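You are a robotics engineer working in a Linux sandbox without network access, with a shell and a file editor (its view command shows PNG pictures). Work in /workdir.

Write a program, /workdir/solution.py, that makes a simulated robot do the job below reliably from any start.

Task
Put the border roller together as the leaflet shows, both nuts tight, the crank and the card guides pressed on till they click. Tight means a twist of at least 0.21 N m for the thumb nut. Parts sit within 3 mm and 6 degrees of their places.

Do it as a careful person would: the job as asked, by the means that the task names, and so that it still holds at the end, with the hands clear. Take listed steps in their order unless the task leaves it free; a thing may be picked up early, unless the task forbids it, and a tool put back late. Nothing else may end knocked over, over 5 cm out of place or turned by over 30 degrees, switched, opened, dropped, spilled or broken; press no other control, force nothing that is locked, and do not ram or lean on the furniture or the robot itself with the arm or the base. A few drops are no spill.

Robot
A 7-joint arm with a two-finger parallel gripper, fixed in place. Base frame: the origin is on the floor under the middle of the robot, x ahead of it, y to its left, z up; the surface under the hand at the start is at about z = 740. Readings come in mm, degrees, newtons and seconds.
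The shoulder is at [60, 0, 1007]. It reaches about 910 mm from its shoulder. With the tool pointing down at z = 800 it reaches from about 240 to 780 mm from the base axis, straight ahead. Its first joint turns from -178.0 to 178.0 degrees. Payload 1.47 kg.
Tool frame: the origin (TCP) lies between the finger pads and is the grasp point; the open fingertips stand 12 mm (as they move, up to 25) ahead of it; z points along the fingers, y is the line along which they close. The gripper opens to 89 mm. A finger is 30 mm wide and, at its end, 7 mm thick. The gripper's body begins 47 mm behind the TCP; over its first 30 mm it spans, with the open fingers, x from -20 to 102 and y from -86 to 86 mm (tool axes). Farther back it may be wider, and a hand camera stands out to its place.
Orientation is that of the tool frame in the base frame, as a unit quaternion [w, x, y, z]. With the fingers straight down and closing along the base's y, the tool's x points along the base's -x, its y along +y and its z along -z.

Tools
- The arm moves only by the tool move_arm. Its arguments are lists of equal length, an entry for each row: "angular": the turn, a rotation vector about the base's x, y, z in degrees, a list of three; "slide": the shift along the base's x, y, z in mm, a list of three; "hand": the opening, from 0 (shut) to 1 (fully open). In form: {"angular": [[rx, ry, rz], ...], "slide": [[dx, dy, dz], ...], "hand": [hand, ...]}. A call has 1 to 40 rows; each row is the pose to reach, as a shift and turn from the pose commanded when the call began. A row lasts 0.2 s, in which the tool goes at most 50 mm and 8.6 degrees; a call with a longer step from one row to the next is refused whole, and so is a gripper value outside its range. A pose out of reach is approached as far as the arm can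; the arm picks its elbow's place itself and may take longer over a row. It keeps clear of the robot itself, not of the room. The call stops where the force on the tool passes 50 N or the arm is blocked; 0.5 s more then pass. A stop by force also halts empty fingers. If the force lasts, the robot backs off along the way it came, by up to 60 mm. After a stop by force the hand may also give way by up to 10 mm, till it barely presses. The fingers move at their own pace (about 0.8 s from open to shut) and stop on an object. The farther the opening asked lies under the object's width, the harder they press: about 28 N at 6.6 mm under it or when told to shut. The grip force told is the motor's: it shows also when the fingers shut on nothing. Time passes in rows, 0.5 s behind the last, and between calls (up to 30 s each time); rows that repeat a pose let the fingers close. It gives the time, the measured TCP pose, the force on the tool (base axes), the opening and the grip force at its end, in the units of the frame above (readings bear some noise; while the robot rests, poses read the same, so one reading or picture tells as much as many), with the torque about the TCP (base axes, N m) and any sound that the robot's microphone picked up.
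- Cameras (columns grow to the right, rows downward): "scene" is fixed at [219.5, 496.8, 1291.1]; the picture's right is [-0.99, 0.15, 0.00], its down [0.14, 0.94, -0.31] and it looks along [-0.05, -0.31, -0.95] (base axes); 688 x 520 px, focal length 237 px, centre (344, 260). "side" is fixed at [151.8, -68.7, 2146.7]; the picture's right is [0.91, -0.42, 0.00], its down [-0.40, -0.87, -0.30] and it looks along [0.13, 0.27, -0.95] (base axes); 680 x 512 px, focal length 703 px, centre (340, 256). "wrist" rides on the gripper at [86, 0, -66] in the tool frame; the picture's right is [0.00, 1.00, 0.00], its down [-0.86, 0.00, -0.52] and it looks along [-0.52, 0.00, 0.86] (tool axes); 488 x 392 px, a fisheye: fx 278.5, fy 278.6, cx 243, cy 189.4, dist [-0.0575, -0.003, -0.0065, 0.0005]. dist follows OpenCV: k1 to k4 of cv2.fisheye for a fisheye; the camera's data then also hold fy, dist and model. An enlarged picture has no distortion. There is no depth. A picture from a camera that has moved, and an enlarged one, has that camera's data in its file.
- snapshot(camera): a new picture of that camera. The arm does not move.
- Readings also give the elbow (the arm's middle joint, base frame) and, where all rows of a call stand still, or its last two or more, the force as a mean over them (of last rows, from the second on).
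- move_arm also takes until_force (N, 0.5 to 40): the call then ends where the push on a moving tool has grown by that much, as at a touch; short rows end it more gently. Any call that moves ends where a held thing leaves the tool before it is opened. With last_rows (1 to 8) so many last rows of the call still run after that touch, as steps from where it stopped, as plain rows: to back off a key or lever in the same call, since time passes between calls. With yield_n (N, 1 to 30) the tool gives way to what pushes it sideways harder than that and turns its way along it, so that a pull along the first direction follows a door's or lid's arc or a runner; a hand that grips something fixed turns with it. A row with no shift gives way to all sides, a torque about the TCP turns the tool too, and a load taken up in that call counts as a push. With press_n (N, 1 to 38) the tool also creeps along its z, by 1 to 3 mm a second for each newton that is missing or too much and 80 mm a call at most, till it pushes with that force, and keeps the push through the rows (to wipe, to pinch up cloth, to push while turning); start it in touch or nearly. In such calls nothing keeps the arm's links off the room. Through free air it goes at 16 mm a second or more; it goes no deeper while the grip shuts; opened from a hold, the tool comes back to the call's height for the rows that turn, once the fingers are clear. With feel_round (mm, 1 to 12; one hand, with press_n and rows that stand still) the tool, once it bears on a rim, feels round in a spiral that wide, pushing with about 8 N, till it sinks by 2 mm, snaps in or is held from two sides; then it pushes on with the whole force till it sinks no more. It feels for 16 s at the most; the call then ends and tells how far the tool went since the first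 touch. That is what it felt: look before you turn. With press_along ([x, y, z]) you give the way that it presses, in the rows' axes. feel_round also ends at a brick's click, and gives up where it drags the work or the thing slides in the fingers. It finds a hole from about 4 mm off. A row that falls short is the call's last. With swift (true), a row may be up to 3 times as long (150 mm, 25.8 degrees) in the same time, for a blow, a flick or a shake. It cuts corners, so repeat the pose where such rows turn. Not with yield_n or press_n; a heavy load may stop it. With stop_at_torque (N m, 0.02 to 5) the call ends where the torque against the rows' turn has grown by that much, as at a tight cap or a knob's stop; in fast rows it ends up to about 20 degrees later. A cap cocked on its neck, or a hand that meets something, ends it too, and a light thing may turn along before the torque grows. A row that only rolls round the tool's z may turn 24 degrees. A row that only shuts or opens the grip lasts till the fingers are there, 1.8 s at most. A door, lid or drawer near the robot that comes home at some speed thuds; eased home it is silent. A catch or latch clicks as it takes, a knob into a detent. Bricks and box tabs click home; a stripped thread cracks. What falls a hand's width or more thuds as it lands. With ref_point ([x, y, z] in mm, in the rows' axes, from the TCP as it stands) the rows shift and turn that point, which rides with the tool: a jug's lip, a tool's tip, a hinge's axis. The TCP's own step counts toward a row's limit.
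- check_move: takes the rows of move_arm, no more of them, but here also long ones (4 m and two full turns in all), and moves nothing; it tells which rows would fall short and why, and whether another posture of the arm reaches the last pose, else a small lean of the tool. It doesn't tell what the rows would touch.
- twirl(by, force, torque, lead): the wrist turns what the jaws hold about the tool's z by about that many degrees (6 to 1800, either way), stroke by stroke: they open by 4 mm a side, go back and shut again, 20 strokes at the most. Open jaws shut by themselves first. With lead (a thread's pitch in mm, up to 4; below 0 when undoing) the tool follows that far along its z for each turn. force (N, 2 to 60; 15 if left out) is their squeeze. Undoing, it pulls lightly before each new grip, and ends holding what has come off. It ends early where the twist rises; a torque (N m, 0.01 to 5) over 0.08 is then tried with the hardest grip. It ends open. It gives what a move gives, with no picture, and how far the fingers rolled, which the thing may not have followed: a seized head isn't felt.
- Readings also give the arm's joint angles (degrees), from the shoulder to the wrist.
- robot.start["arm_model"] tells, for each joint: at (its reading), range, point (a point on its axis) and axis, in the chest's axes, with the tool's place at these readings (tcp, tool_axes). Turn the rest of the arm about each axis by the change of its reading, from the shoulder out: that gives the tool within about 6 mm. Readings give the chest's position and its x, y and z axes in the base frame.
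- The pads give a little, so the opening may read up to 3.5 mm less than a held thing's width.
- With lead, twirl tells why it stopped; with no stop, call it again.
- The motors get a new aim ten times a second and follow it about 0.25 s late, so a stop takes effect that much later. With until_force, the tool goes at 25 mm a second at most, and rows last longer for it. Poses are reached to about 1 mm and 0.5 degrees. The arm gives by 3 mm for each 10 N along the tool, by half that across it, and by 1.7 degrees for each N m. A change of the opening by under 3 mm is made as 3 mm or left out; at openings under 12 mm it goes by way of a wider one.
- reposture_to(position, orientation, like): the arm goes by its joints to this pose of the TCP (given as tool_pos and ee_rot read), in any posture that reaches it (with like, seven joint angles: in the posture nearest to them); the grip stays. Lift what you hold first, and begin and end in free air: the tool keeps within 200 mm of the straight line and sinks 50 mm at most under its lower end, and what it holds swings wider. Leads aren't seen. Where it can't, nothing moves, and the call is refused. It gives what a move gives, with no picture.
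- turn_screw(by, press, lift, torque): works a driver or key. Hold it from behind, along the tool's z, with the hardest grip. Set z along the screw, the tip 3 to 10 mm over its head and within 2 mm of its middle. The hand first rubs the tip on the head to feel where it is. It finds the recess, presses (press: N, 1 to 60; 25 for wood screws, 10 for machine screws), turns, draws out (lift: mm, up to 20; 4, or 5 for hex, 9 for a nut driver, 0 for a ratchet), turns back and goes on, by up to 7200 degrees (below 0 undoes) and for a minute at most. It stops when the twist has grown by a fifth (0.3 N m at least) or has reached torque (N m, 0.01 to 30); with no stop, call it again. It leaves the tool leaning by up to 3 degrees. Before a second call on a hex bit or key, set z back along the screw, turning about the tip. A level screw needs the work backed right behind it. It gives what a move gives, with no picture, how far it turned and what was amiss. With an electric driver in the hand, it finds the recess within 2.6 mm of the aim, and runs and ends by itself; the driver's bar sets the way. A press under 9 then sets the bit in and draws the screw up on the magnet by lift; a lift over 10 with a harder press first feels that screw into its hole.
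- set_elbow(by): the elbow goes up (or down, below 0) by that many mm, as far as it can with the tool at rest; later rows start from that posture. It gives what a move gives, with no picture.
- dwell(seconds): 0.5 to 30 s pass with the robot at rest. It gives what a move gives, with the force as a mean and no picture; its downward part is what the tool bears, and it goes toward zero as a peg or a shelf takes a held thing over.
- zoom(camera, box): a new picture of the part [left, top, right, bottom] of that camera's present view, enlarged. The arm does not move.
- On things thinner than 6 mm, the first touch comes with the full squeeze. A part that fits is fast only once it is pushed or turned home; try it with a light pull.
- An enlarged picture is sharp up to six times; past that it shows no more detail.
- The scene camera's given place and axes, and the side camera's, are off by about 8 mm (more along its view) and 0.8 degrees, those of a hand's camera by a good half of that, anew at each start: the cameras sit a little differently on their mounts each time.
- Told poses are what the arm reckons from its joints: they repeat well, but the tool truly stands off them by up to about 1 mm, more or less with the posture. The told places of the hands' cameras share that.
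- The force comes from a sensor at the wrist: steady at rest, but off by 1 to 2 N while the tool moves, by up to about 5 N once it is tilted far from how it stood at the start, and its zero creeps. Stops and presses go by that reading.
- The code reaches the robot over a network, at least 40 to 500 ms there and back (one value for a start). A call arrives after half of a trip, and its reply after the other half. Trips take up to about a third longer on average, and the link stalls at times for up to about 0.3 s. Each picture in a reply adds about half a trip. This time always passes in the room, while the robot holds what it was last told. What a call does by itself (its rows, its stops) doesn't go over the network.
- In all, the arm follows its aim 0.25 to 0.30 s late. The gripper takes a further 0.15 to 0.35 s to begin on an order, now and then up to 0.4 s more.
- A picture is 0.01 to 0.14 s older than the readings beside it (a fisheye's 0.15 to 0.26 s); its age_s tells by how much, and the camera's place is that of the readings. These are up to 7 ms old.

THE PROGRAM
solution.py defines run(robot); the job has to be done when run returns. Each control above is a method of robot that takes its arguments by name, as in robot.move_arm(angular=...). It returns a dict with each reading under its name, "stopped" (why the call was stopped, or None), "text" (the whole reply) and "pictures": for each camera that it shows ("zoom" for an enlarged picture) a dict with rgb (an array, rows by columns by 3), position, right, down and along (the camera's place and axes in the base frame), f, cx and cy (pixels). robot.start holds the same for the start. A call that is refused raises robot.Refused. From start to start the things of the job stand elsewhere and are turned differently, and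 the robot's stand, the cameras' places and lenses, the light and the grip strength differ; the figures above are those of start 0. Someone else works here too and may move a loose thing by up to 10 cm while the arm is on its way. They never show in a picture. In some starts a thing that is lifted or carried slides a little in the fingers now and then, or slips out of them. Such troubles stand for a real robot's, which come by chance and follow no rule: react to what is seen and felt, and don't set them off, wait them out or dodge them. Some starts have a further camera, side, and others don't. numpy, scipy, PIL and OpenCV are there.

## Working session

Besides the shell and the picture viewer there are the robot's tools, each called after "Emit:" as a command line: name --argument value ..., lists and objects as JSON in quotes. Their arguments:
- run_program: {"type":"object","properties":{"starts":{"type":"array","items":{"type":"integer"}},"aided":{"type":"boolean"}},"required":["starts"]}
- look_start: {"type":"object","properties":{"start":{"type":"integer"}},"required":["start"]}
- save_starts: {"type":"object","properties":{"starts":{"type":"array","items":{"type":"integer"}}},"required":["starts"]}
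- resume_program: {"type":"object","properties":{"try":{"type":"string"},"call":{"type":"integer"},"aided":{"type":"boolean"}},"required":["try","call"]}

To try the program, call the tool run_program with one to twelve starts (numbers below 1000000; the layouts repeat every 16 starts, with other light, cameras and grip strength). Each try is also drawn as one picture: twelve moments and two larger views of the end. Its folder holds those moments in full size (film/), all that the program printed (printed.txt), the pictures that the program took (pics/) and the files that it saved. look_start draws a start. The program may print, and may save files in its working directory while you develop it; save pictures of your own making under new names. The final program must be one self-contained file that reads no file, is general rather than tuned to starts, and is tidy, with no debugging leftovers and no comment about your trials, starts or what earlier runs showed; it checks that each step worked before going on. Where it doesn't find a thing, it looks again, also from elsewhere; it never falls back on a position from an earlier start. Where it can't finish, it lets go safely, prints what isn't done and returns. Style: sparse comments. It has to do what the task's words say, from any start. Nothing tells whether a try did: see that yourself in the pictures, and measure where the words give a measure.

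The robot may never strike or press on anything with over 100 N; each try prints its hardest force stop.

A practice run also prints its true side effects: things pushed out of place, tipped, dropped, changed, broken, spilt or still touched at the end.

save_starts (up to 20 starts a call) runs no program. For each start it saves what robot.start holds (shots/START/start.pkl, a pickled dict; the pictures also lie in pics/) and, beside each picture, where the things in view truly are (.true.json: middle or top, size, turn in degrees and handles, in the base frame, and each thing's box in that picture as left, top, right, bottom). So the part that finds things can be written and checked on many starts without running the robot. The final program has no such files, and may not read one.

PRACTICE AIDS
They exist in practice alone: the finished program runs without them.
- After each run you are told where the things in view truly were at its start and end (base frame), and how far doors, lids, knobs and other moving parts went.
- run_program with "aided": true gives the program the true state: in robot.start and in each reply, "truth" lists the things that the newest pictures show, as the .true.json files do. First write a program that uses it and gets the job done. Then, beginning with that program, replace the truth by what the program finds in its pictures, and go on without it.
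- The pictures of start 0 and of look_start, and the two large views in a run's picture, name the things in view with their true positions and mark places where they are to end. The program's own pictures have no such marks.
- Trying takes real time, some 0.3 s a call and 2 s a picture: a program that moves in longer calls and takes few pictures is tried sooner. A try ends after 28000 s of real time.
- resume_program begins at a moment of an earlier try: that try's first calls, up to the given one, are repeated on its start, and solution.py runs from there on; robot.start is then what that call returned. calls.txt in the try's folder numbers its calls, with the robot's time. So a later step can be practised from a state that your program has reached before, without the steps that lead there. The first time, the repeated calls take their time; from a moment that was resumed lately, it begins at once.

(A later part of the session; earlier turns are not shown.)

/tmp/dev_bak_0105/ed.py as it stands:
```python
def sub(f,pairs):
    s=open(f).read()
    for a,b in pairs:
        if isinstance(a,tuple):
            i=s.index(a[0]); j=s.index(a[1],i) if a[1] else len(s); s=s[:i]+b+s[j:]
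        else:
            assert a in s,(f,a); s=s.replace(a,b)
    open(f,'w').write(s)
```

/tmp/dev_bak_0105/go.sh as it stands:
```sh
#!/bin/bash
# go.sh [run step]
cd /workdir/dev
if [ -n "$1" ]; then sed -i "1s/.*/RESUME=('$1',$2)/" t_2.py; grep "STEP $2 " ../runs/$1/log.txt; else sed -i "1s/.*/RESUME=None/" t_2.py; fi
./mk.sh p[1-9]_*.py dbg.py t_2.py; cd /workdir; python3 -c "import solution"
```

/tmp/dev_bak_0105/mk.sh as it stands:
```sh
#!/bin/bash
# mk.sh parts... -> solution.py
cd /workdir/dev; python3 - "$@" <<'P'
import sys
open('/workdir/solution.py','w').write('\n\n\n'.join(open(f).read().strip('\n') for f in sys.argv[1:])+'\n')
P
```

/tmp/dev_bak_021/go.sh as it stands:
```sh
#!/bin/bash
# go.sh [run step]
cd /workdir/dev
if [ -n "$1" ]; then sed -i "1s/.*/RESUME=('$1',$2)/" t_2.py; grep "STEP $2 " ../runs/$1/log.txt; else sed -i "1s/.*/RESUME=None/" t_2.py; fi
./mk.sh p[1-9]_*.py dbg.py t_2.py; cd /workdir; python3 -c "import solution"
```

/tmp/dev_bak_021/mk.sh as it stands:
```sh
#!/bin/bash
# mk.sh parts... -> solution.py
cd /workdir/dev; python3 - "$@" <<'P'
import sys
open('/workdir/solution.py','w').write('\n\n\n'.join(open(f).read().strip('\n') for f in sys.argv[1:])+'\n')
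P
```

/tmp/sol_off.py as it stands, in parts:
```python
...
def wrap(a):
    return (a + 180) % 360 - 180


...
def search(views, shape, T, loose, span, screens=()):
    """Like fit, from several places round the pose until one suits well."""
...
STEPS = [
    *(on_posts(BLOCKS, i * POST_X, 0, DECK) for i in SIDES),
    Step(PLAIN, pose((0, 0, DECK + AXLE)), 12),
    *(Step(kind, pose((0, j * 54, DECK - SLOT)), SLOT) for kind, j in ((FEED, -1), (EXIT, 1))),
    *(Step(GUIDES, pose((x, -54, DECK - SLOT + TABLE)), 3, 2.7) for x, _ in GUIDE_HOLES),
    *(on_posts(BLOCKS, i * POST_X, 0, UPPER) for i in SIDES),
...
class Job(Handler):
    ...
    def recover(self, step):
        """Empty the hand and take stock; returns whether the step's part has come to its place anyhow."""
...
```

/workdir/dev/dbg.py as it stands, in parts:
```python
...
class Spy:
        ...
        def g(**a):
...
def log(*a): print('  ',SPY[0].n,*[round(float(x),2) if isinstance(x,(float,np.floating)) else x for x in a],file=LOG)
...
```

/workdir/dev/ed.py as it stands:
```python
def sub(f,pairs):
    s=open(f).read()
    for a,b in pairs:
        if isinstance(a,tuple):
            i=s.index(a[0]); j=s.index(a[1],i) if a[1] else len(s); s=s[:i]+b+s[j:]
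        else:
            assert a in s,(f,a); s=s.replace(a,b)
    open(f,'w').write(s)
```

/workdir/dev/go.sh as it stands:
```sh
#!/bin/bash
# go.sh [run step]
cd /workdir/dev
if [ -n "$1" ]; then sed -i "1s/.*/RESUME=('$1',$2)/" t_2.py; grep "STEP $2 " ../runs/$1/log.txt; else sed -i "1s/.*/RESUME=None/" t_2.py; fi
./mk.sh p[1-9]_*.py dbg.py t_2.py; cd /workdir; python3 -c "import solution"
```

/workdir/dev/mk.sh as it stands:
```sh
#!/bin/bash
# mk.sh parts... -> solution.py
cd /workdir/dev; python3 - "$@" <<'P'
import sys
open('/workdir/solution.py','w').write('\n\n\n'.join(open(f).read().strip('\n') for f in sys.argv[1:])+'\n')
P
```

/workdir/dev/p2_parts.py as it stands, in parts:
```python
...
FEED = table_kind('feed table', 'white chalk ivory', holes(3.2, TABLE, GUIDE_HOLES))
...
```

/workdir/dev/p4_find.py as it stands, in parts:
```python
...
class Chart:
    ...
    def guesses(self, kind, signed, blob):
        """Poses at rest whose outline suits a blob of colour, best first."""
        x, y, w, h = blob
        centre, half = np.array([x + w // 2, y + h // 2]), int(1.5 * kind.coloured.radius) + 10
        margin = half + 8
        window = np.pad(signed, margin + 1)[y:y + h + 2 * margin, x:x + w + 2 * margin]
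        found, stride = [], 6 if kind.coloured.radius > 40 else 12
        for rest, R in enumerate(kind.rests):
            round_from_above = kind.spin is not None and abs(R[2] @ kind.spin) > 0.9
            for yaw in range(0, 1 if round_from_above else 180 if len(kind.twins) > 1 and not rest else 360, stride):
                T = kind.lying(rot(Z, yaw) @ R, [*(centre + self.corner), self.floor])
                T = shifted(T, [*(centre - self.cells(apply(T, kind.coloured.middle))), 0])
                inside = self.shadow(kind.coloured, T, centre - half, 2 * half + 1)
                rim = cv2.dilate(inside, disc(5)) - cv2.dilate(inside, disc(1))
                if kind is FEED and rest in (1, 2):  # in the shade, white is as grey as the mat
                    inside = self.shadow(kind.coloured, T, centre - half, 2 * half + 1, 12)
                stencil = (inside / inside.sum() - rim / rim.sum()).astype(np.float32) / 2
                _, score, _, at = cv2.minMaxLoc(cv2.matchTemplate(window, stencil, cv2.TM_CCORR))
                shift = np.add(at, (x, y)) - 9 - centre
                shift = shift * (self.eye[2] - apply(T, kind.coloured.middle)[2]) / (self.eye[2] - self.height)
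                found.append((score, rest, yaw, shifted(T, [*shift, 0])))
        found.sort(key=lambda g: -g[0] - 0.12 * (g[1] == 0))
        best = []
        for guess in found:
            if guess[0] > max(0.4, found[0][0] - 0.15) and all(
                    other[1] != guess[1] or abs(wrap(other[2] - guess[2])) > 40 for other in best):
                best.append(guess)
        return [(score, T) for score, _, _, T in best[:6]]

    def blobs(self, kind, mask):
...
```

View /tmp/m.png

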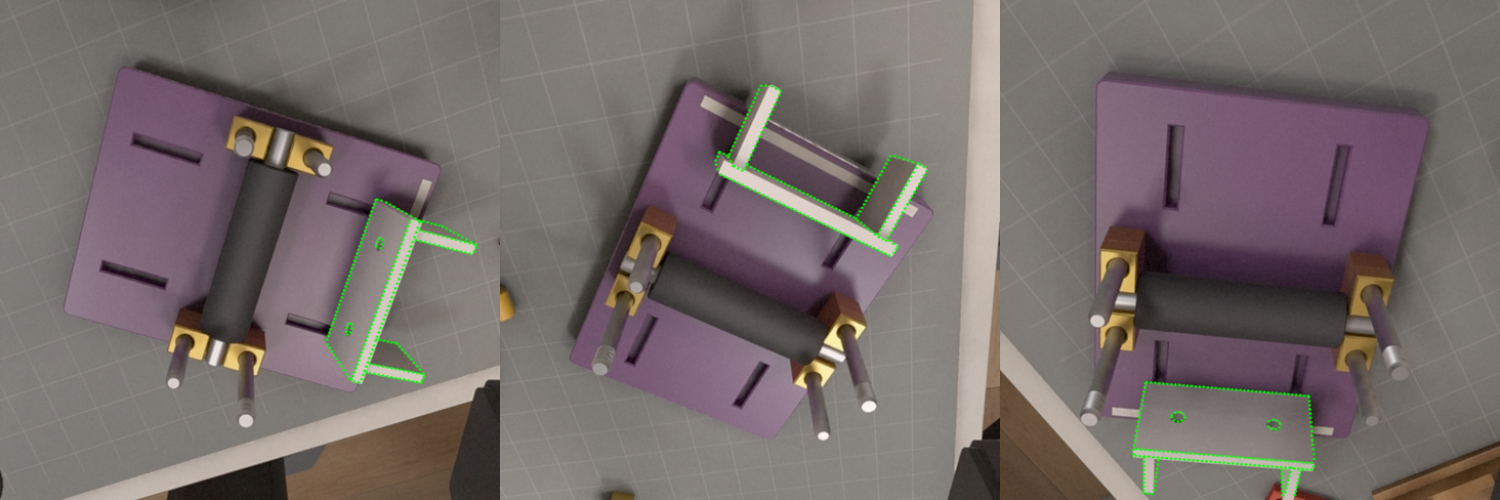

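```bash
cd /workdir/dev; OMP_NUM_THREADS=1 python3 bench.py $(cd ../runs; ls -d 026_* 025_*) 2>&1 | cut -c1-200; ./go.sh 026_start23 3
```

```text
start16 22s |bea 82 61 66 58|pre 80 77|top 76|fee 85|exi 82|pla 60|dot 54|thu 64 72|car 84 83|cra F74
start18 23s |bea 66 67r3 78r3 76|pre 80 65|top 95|fee --|exi 97|pla 73|dot 54|thu 77 71|car 71 70|cra F79
start19 25s |bea 63 81 53 72|pre 81 80|top 93|fee 87|exi 70|pla 61|dot 56|thu 93 85|car 78 78|cra F86
start20 22s |bea 79 47 63 72|pre 79 71|top 96|fee 83|exi 96|pla 70|dot -- F53|thu 96 82|car 82 79|cra F86
start21 22s |bea 62 69 64 78|pre 85 75|top 72|fee 69|exi 40|pla 72|dot 51|thu 50 84|car 88 86|cra F83
start29 24s |bea 69 81 -- 85 F42|pre 75 70|top 94|fee 66|exi 71 F53|pla 65|dot 47|thu 65 86|car 81 84 F47|cra F73
start30 23s |bea 89 51 93 64|pre 83 74|top 96|fee 86|exi 49|pla 39|dot 54|thu 63 79|car 92 69|cra F88
start31 25s |bea 79r3 80r3 43 75|pre 68 49|top 93|fee 64|exi 58r3|pla 67|dot 61|thu 86 78|car 77 82|cra F82
start17 24s |bea 73 54 78 68|pre 74 66|top 95|fee 55|exi 72|pla 50|dot 54|thu 56 68|car 73 79|cra F85
start22 26s |bea 82 65 56 78|pre 79 64|top 96|fee 59|exi 80|pla 65|dot 51|thu 60 77|car 90 86|cra F63
start23 28s |bea 84 81 84 80|pre 79 74|top 67|fee 58|exi 67|pla 73|dot -- F48|thu -- 78|car 87 89|cra F74
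start24 22s |bea 60 36r3 80 74|pre 68 56|top 95|fee 71|exi 88|pla 71|dot 57|thu 66 93|car 87 81|cra F75
start25 20s |bea 73 68 70 72|pre 64 47|top 69|fee 65|exi 64|pla 72|dot 54|thu 70 82|car 81 68 F42|cra F77
start26 27s |bea 85r3 61 62 28r3|pre 76 59r1|top 92|fee 62|exi 97|pla 77|dot 57|thu 73 94|car 81 73|cra F67
start27 23s |bea 78 61 72 82|pre 78 76|top 92|fee 68|exi 98|pla 72|dot 60|thu 80 69|car 86 83|cra F77
start28 24s |bea 68 74 83 82|pre 77 76|top 97|fee 59|exi 73|pla 75|dot 51|thu 95 93|car 62 65 F46|cra F70
start36 22s |bea 65 74 80r3 48|pre 71 65|top 95|fee 68|exi 99|pla 72|dot 67|thu 96 60|car 79 82|cra F83
start46 22s |bea 84 37 85r3 64|pre 83 70|top 95|fee 85|exi 47|pla 62|dot 57|thu 53 69|car 83 65|cra F69
STEP 3 feed table 135 39
```

```bash
cd /workdir/dev; for r in 025_start18 026_start17 026_start22 026_start28 025_start31; do grep -m1 "beari" ../runs/$r/log.txt | cut -c1-260; done; grep -A4 "STEP 3 " ../runs/025_start18/log.txt | cut -c1-200
```

```text
   47 beari: 0.78/3 0.76/0 0.67/3 0.66/0 | press: 0.80/0 0.65/0 | top b: 0.95/0 | feed : 0.47/0 | exit : 0.97/0 | plain: 0.73/0 0.25/0 | dotte: 0.54/0 | thumb: 0.77/0 0.71/0 | card : 0.71/0 0.70/0 | crank: 0.78/0
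   45 beari: 0.78/0 0.73/0 0.68/0 0.54/0 | press: 0.74/0 0.66/0 | top b: 0.95/0 | feed : 0.55/0 | exit : 0.72/0 | plain: 0.50/0 0.28/0 | dotte: 0.54/0 | thumb: 0.68/0 0.56/0 | card : 0.79/0 0.73/0 | crank: 0.85/0
   48 beari: 0.82/0 0.78/0 0.65/0 0.56/0 | press: 0.79/0 0.64/0 | top b: 0.96/0 | feed : 0.59/0 | exit : 0.80/0 | plain: 0.65/0 | dotte: 0.51/0 | thumb: 0.77/0 0.60/0 | card : 0.90/0 0.86/0 0.29/0 | crank: 0.63/0
   49 beari: 0.83/0 0.82/0 0.74/0 0.68/0 | press: 0.77/0 0.76/0 | top b: 0.97/0 | feed : 0.59/0 | exit : 0.73/0 | plain: 0.75/0 | dotte: 0.51/0 | thumb: 0.95/0 0.93/0 0.30/0 | card : 0.65/0 0.62/0 0.46/0 | crank: 0.70/0
   50 beari: 0.80/3 0.79/3 0.75/0 0.43/0 | press: 0.68/0 0.49/0 | top b: 0.94/0 | feed : 0.64/0 | exit : 0.58/3 | plain: 0.67/0 0.27/0 | dotte: 0.61/0 | thumb: 0.86/0 0.78/0 0.27/1 | card : 0.82/0 0.77/0 | crank: 0.82/0
STEP 3 feed table 125 39
   128 examine feed table [0.99, 0.99] (0, 0.00012594535927464592) [245.29 380.4  765.93]
   133 take True lean 0 0.78 [-0.53  1.28  0.93 -0.01  0.02  0.05] [244.76 379.12 766.86]
   138 gripped 44.0 [-0.37  0.12  0.33 -0.01 -0.02 -0.11]
   144 held [-0.06 -0.72  0.14 -0.01 -0.2  -0.56] 0.94 [-0.1  -0.72  0.18 -0.03 -0.23 -0.58]
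```

View /tmp/m.png

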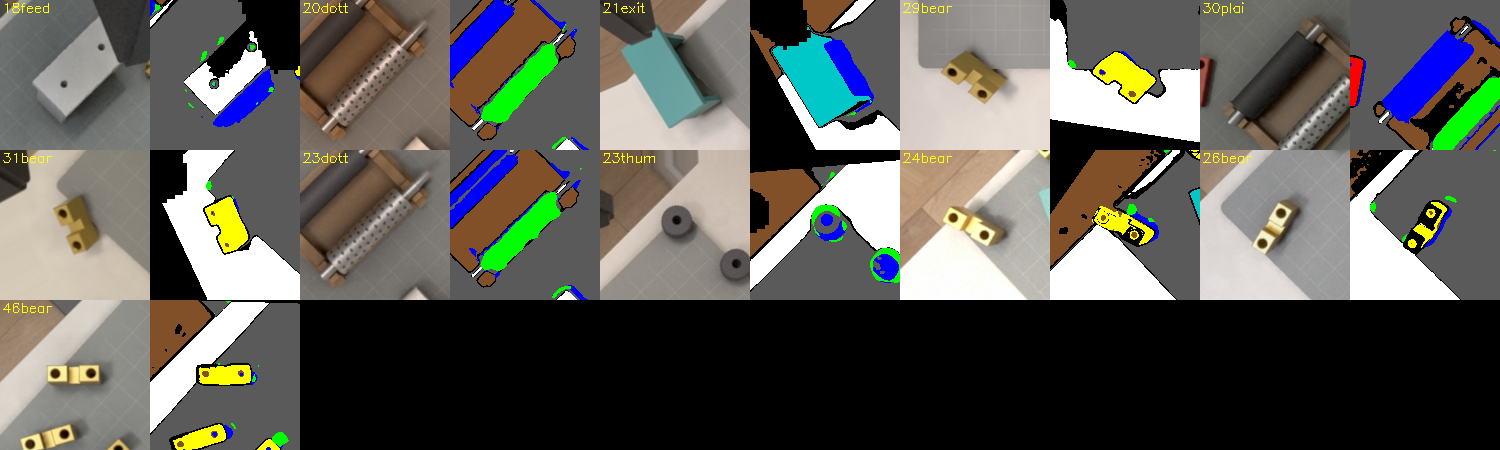

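Emit:
resume_program --try "026_start23" --call 135

```text
start 23: the program ran to its end; ended at 1473 s after 458 calls; force stops 0; side effects: none; picture: runs/027_start23/film.png
truly, at the start (base frame, mm): roller base middle [434.0, 183.0, 798.0], turned 9.0 degrees; bearing block middle [270.0, 246.0, 759.0], turned -45.0 degrees; bearing block middle [388.0, 397.0, 759.0], turned 23.0 degrees; bearing block middle [244.0, 378.0, 759.0], turned -138.0 degrees; bearing block middle [129.0, 365.0, 759.0], turned -125.0 degrees; pressure pad middle [517.0, 39.0, 750.0], turned 84.0 degrees; pressure pad middle [771.0, 55.0, 750.0], turned 156.0 degrees; plain roller middle [615.0, 26.0, 766.0], turned 45.0 degrees; dotted roller middle [663.0, 63.0, 766.0], turned 45.0 degrees; feed table middle [333.0, 325.0, 766.0], turned -45.0 degrees; exit table middle [145.0, 457.0, 763.0], turned 7.0 degrees; top bridge middle [290.0, 517.0, 752.0], turned 65.0 degrees; card guide middle [686.0, 225.0, 753.0], turned -148.0 degrees; card guide middle [540.0, 273.0, 753.0], turned -3.0 degrees; thumb nut middle [614.0, -164.0, 755.0], turned 103.0 degrees; thumb nut middle [672.0, -122.0, 755.0], turned 123.0 degrees
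truly, at the end (base frame, mm): roller base middle [433.0, 183.0, 798.0], turned 9.0 degrees; bearing block middle [488.0, 191.0, 777.0], turned -171.0 degrees; bearing block middle [379.0, 174.0, 804.0], turned 10.0 degrees; bearing block middle [379.0, 173.0, 777.0], turned -171.0 degrees; bearing block middle [488.0, 192.0, 804.0], turned -171.0 degrees; pressure pad middle [379.0, 174.0, 821.0], turned -170.0 degrees; pressure pad middle [488.0, 192.0, 821.0], turned -171.0 degrees; plain roller middle [433.0, 182.0, 785.0], turned -81.0 degrees; dotted roller middle [441.0, 184.0, 811.0], turned -81.0 degrees; feed table middle [442.0, 130.0, 777.0], turned 9.0 degrees; exit table middle [424.0, 236.0, 777.0], turned 9.0 degrees; top bridge middle [433.0, 183.0, 831.0], turned 9.0 degrees; card guide middle [466.0, 133.0, 803.0], turned 20.0 degrees; card guide middle [418.0, 126.0, 803.0], turned -103.0 degrees; thumb nut middle [484.0, 208.0, 846.0], turned -128.0 degrees; thumb nut middle [381.0, 157.0, 846.0], turned -45.0 degrees
DONE
```

```bash
cd /workdir/dev; sed -n '1,/STEP 4/p' ../runs/027_start23/log.txt | cut -c1-160; cat > /tmp/e.py <<'E'
import sys; sys.path.insert(0,'/workdir/dev')
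from ed import sub
sub('p4_find.py',[
("""        found.sort(key=lambda g: -g[0] - 0.12 * (g[1] == 0))
        best = []
        for guess in found:
            if guess[0] > max(0.4, found[0][0] - 0.15) and all(
                    other[1] != guess[1] or abs(wrap(other[2] - guess[2])) > 40 for other in best):
                best.append(guess)
        return [(score, T) for score, _, _, T in best[:6]]
""","""        found.sort(key=lambda g: -g[0] - 0.12 * (g[1] == 0))
        best = [next(guess for guess in found if guess[1] == 0)]
        for guess in found:
            if guess[0] > found[0][0] - 0.15 and all(
                    other[1] != guess[1] or abs(wrap(other[2] - guess[2])) > 40 for other in best):
                best.append(guess)
        return [(score, T) for score, _, _, T in best if score > 0.4][:6]
""")])
E
python3 /tmp/e.py;  OMP_NUM_THREADS=1 python3 bench.py $(cd ../runs; ls -d 026_* 025_*) 2>&1 | cut -c1-200
```

```text
STEP 3 feed table 135 1
   140 examine feed table [0.93, 0.54, 0.93] (0, 0.00045926356537388514) [333.59 324.25 765.63]
   145 moved? 0.31 [-2.14  1.01  0.    0.02 -0.01 -0.01]
   149 examine feed table [0.46] (0, 21.177587747070085) [335.39 322.13 764.07]
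   156 examine feed table [0.98, 0.98, 0.98] (0, 0.0004364771119512924) [283.7  391.97 765.63]
   161 take True lean 0 0.86 [ 0.32 -0.29  0.01 -0.   -0.    0.08] [283.68 392.4  765.63]
   166 gripped 44.1 [-0.23 -0.34 -0.15  0.04  0.11  0.04]
   172 held [-0.03  0.04 -0.02  0.   -0.03 -0.01] 0.77 [ 0.04  0.15  6.27 -0.3  -0.42 -0.31]
   173 base 0.67 [-0.24  0.56  0.03 -0.    0.01 -0.04]
   177 held [ 0.    0.06 -0.01 -0.01 -0.02  0.01] 0.84 [-0.    0.06 -0.01 -0.05 -0.02 -0.  ]
   178 base 0.8 [ 0.1  -0.19  0.04  0.    0.01 -0.03]
   180 hover 0 [-0.16  0.31 -0.    0.17 -0.08 -0.02]
   181 seat 0.75 [-1.6 -0.4  7.6] []
   185 sits None 0.89 1.0 [ 0.24 -0.26  1.23] 0.13
STEP 4 exit table 185 12
start16 21s |bea 82 61 66 58|pre 80 77|top 76|fee 85|exi 82|pla 60|dot 54|thu 64 72|car 84 83|cra F74
start18 24s |bea 66 67r3 78r3 76|pre 80 65|top 95|fee 47|exi 97|pla 73|dot 54|thu 77 71|car 71 70|cra F79
start19 26s |bea 63 81 53 72|pre 81 80|top 93|fee 87|exi 70|pla 61|dot 56|thu 93 85|car 78 78|cra F86
start20 22s |bea 79 47 63 72|pre 79 71|top 96|fee 83|exi 96|pla 70|dot -- F53|thu 96 82|car 82 79|cra F86
start21 22s |bea 62 69 64 78|pre 85 75|top 72|fee 69|exi 40|pla 72|dot 51|thu 50 84|car 88 86|cra F83
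start29 26s |bea 69 81 -- 85 F42|pre 75 70|top 94|fee 66|exi 71 F53|pla 65|dot 47|thu 65 86|car 81 84 F47|cra F73
start30 25s |bea 89 51 93 64|pre 83 74|top 96|fee 86|exi 49|pla 39|dot 54|thu 63 79|car 92 69|cra F88
start31 25s |bea 79r3 80r3 43 75|pre 68 49|top 93|fee 64|exi 58r3|pla 67|dot 61|thu 86 78|car 77 82|cra F82
start17 23s |bea 73 54 78 68|pre 74 66|top 95|fee 55|exi 72|pla 50|dot 54|thu 56 68|car 73 79|cra F85
start22 27s |bea 82 65 56 78|pre 79 64|top 96|fee 59|exi 80|pla 65|dot 51|thu 60 77|car 90 86|cra F63
start23 28s |bea 84 81 84 80|pre 79 74|top 67|fee 58|exi 67|pla 73|dot -- F48|thu -- 78|car 87 89|cra F74
start24 21s |bea 60 36r3 80 74|pre 68 56|top 95|fee 71|exi 88|pla 71|dot 57|thu 66 93|car 87 81|cra F75
start25 18s |bea 73 68 70 72|pre 64 47|top 69|fee 65|exi 64|pla 72|dot 54|thu 70 82|car 81 68 F42|cra F77
start26 22s |bea 85r3 61 62 28r3|pre 76 59r1|top 92|fee 62|exi 97|pla 77|dot 57|thu 73 94|car 81 73|cra F67
start27 21s |bea 78 61 72 82|pre 78 76|top 92|fee 68|exi 98|pla 72|dot 60|thu 80 69|car 86 83|cra F77
start28 22s |bea 68 74 83 82|pre 77 76|top 97|fee 59|exi 73|pla 75|dot 51|thu 95 93|car 62 65 F46|cra F70
start36 19s |bea 65 74 80r3 48|pre 71 65|top 95|fee 68|exi 99|pla 72|dot 67|thu 96 60|car 79 82|cra F83
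start46 20s |bea 84 37 85r3 64|pre 83 70|top 95|fee 85|exi 47|pla 62|dot 57|thu 53 69|car 83 65|cra F69
```

```bash
cd /workdir/dev; cat > patch.py <<'E'
j.things=[t for t in j.things if t.kind is not FEED]; j.arm.opening=0; j.brought=False; j.recover(STEPS[3])
E
./go.sh 026_start23 3
```

```text
STEP 3 feed table 135 39
```

Emit:
resume_program --try "026_start23" --call 169

```text
start 23: the program ran to its end; ended at 1505 s after 435 calls; force stops 0; side effects: none; picture: runs/028_start23/film.png
truly, at the start (base frame, mm): roller base middle [434.0, 183.0, 798.0], turned 9.0 degrees; bearing block middle [270.0, 246.0, 759.0], turned -45.0 degrees; bearing block middle [388.0, 397.0, 759.0], turned 23.0 degrees; bearing block middle [244.0, 378.0, 759.0], turned -138.0 degrees; bearing block middle [129.0, 365.0, 759.0], turned -125.0 degrees; pressure pad middle [517.0, 39.0, 750.0], turned 84.0 degrees; pressure pad middle [771.0, 55.0, 750.0], turned 156.0 degrees; plain roller middle [615.0, 26.0, 766.0], turned 45.0 degrees; dotted roller middle [663.0, 63.0, 766.0], turned 45.0 degrees; feed table middle [333.0, 325.0, 766.0], turned -45.0 degrees; exit table middle [145.0, 457.0, 763.0], turned 7.0 degrees; top bridge middle [290.0, 517.0, 752.0], turned 65.0 degrees; card guide middle [686.0, 225.0, 753.0], turned -148.0 degrees; card guide middle [540.0, 273.0, 753.0], turned -3.0 degrees; thumb nut middle [614.0, -164.0, 755.0], turned 103.0 degrees; thumb nut middle [672.0, -122.0, 755.0], turned 123.0 degrees
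truly, at the end (base frame, mm): roller base middle [434.0, 183.0, 798.0], turned 9.0 degrees; bearing block middle [489.0, 191.0, 777.0], turned -171.0 degrees; bearing block middle [380.0, 174.0, 804.0], turned 9.0 degrees; bearing block middle [380.0, 173.0, 777.0], turned -171.0 degrees; bearing block middle [489.0, 191.0, 804.0], turned -171.0 degrees; pressure pad middle [380.0, 174.0, 821.0], turned -171.0 degrees; pressure pad middle [489.0, 191.0, 821.0], turned -171.0 degrees; plain roller middle [434.0, 182.0, 785.0], turned -81.0 degrees; dotted roller middle [442.0, 183.0, 811.0], turned -81.0 degrees; feed table middle [443.0, 130.0, 777.0], turned 9.0 degrees; exit table middle [425.0, 236.0, 777.0], turned 9.0 degrees; top bridge middle [434.0, 183.0, 831.0], turned 9.0 degrees; card guide middle [466.0, 133.0, 803.0], turned 21.0 degrees; card guide middle [419.0, 126.0, 803.0], turned 42.0 degrees; thumb nut middle [485.0, 208.0, 846.0], turned 173.0 degrees; thumb nut middle [382.0, 157.0, 846.0], turned 160.0 degrees
DONE
```

```bash
cd /workdir/dev; rm patch.py; sed -n '1,/STEP 4/p' ../runs/028_start23/log.txt | cut -c1-160; for r in 24 25 26; do echo == $r; grep -B7 -A14 MISHAP ../runs/026_start$r/log.txt | cut -c1-170; done
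```

```text
   139 base 0.63 [-0.52 -0.29  0.04 -0.01  0.   -0.19]
   148 on base 0.82 [442.38 128.61 777.46] (0, 0.11785140965788543)
STEP 3 feed table 152 22
   155 examine feed table [0.86] (0, 0.0001222000347301542) [442.26 129.   777.59]
   158 take True lean 0 0.86 [ 0.36 -0.   -0.06  0.    0.   -0.  ] [442.61 129.05 777.53]
   163 gripped 44.1 [-0.23 -0.4   0.35  0.22  0.13  0.19]
   167 held [ 0.   -0.02 -0.23  0.   -0.29 -0.46] 0.91 [ 0.01 -0.02 -0.25  0.01 -0.3  -0.48]
   168 base 0.77 [ 0.14  0.52 -0.08 -0.01  0.01  0.19]
   170 hover 0 [-0.22  0.44  0.   -0.26  0.15 -0.19]
   171 seat 0.74 [-1.3 -0.4  7. ] []
   175 sits None 0.89 1.0 [ 0.42 -0.46  0.98] 0.16
STEP 4 exit table 175 24
== 24
STEP 14 thumb nut 548 71
   585 on base 0.58 [520.25 289.55 809.55] (1, 9.72503817486788)
   588 examine thumb nut [0.18] (1, 9.0931711045214) [520.27 289.77 809.56]
   636 examine thumb nut [0.86, 0.58] (0, 4.90455619685548e-06) [673.65 -93.51 754.87]
   640 take True lean 0 0.79 [ 0.28 -0.37  0.   -0.    0.    1.74] [673.93 -93.88 754.88]
   646 gripped 29.0 [ 0.29 -0.14 -0.59  0.06 -0.1  -0.17]
   648 STOP move_arm stopped in row 4: the held thing left the tool; the commanded pose is now the measured one [672.8, -94.3, 885.4] 0.0
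   648 MISHAP the part slipped out of the fingers 28 ['mount', 'bring', 'travel', 'go', 'line', 'rows', 'call']
   654 base 0.89 [-0.08 -0.18  0.03 -0.    0.   -0.09]
   660 examine thumb nut [0.73, 0.71, 0.69] (2, 5.786796905820434e-05) [701.41 -57.72 754.87]
   666 take False lean 65 0.61 [ 1.42 -0.24 -1.02 -1.67 -3.18  1.04] [702.33 -57.73 755.91]
   671 gripped 29.0 [-0.01 -0.27  0.1   0.02  0.18 -0.14]
   678 held [-0.66 -0.4  -0.16  0.   -0.03  0.01] 0.73 [-2.14 -0.25  0.75 -0.02 -1.98 -0.09]
   680 laid -0.37
   686 examine thumb nut [0.68, 0.69] (1, 0.0) [261.69 456.64 760.97]
   691 take False lean 25 0.53 [-0.   -0.69 -1.26  0.56 -0.01  2.2 ] [262.96 457.41 760.96]
   694 gripped 29.0 [-0.41  0.21  0.32 -0.05 -0.05 -0.02]
   699 held [ 0.18 -0.25 -0.07  0.    0.03  0.  ] 0.94 [ 0.49 -0.23 -0.26  0.    0.68 -0.01]
   701 laid -0.82
   709 examine thumb nut [0.86, 0.86, 0.86] (0, 1.129436371961277e-05) [260.04 456.59 754.87]
   712 take True lean 0 0.66 [ 0.57  0.12  0.   -0.    0.    0.33] [260.61 456.71 754.88]
   718 gripped 29.7 [-0.87  0.37  0.21  0.1  -0.24  0.07]
== 25
   301 laid -0.09
   307 examine card guide [0.98, 0.96] (0, 3.01008188047927e-05) [238.24 466.8  752.84]
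   313 take True lean 65 0.99 [ 0.01 -1.14  0.2  -0.08  0.02  0.  ] [238.44 467.94 752.85]
   316 gripped 14.1 [-0.4   0.15 -0.37  0.03 -0.27 -0.01]
   323 held [-0.42  0.31 -0.1  -0.    0.04  0.02] 0.79 [ 0.15  0.31 -0.65 -0.03  1.82  0.04]
   324 base 0.7 [ 0.03  0.31 -0.02 -0.   -0.    0.57]
   325 play 0.78 [-0.01 -0.18  0.04 -0.02 -0.04 -0.04]
   325 MISHAP the card guide sits badly in the fingers 13 ['mount', 'seat', 'line_up']
   330 base 0.87 [-0.75 -1.12  0.03 -0.    0.   -0.05]
   334 held [ 0.24 -0.25  0.05  0.   -0.   -0.01] 0.94 [ 0.46 -0.26 -0.15  0.01  0.14 -0.01]
   336 laid -0.14
   344 examine card guide [0.98, 0.98] (0, 3.683120532974505e-05) [235.59 467.14 752.84]
   350 take True lean 65 1.0 [ 0.   -1.16  0.27 -0.07  0.02  0.  ] [235.86 468.29 752.85]
   353 gripped 14.1 [ 0.18  0.01  0.66  0.34 -0.01 -0.25]
   360 held [-0.4   0.22 -0.12  0.    0.   -0.02] 0.87 [-0.51  0.23 -0.04  0.02 -0.19 -0.03]
   361 base 0.88 [ 0.29  1.47  0.01 -0.    0.    0.11]
   362 play 0.77 [ 0.14 -0.33  0.31  0.02 -0.   -0.19]
   363 hover 0 [-0.07 -0.17  0.03 -0.08  0.17 -0.17]
   364 seat -0.5 [-0.8 -0.5  2.4] []
   367 sits None 1.0 0.97 [-0.32  0.09  0.17] 0.21
   374 press 0.6 ['snap']
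STEP 7 bearing block 376 56
== 26
   286 play 0.67 [-0.38 -0.33  0.2   0.02  0.04 -0.4 ]
   288 hover 0 [-0.21 -0.53  0.2  -0.1   0.06  0.2 ]
   289 seat -0.65 [-0.7  0.   0.1] []
   292 sits None 0.36 0.4 [-0.03  0.1  -0.51] 0.17
   296 sits 140 0.28 0.34 [ 0.7  -0.54 -0.27] 1.58
   299 sits 230 0.23 0.34 [ 0.47 -0.2   2.16] 0.07
   303 sits 40 0.35 0.53 [0.39 0.87 2.6 ] 0.34
   303 MISHAP the card guide is not in its place 7 ['mount']
   308 base 0.86 [ 0.37 -0.21  0.09  0.    0.   -0.05]
   311 sits 140 0.28 0.32 [ 0.6  -0.33 -0.37] 0.51
   314 sits 230 0.26 0.31 [ 0.11 -0.4   1.84] 0.09
   318 sits 40 0.4 0.53 [0.38 0.86 2.87] 0.39
   329 on base 0.61 [434.78 336.23 804.77] (0, 0.5927565537123427)
   334 examine card guide [1.0] (0, 7.871404088081626e-06) [434.17 335.68 803.12]
   338 take False lean 0 0.99 [ 0.01 -0.95 -1.19  0.43 -0.   -0.  ] [433.23 336.91 803.13]
   344 gripped 14.1 [-0.21 -0.34 -0.4   0.11 -0.02  0.02]
   350 held [-0.   -0.07 -0.13 -0.   -0.03  0.03] 0.81 [ 1.01 -0.1  -1.09 -0.   -0.28  0.05]
   352 laid -1.39
   359 examine card guide [1.0, 1.0] (0, 2.6863360635695186e-05) [329.31 425.3  752.84]
   365 take True lean 65 0.99 [ 0.    0.05  0.32 -0.57  0.01  0.  ] [329.24 425.62 752.85]
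   369 gripped 14.1 [-0.44 -0.41  0.27  0.26 -0.03 -0.07]
   376 held [ 0.02 -0.3   0.12 -0.    0.05  0.03] 0.99 [-0.04 -0.29  0.17 -0.03  1.04  0.05]
```

```bash
cd /workdir/dev; ./go.sh; cat > check.py <<'E'
import sys,glob,re
for d in sorted(glob.glob(f'/workdir/runs/{sys.argv[1]}_*')):
    L=open(d+'/log.txt').read().split('\n'); step='-'; out=[]
    for l in L:
        if l.startswith('STEP'): step=l.split()[1]; last=l
        m=re.search(r'(MISHAP .{10,42}|HEARD.*|REFUSED.{0,40}|no grip|no grasp|touched \S+|nudge|on base \S+|moved\?|STOP .{0,60}|felt \S+|Traceback|Error.*)',l)
        if m and 'held thing left' not in l: out.append(f'{step}/{l.split()[0]}:{m.group(1)}')
    print(d.split('/')[-1],last.split()[-2],'; '.join(out))
E
```

```text
(no output)
```

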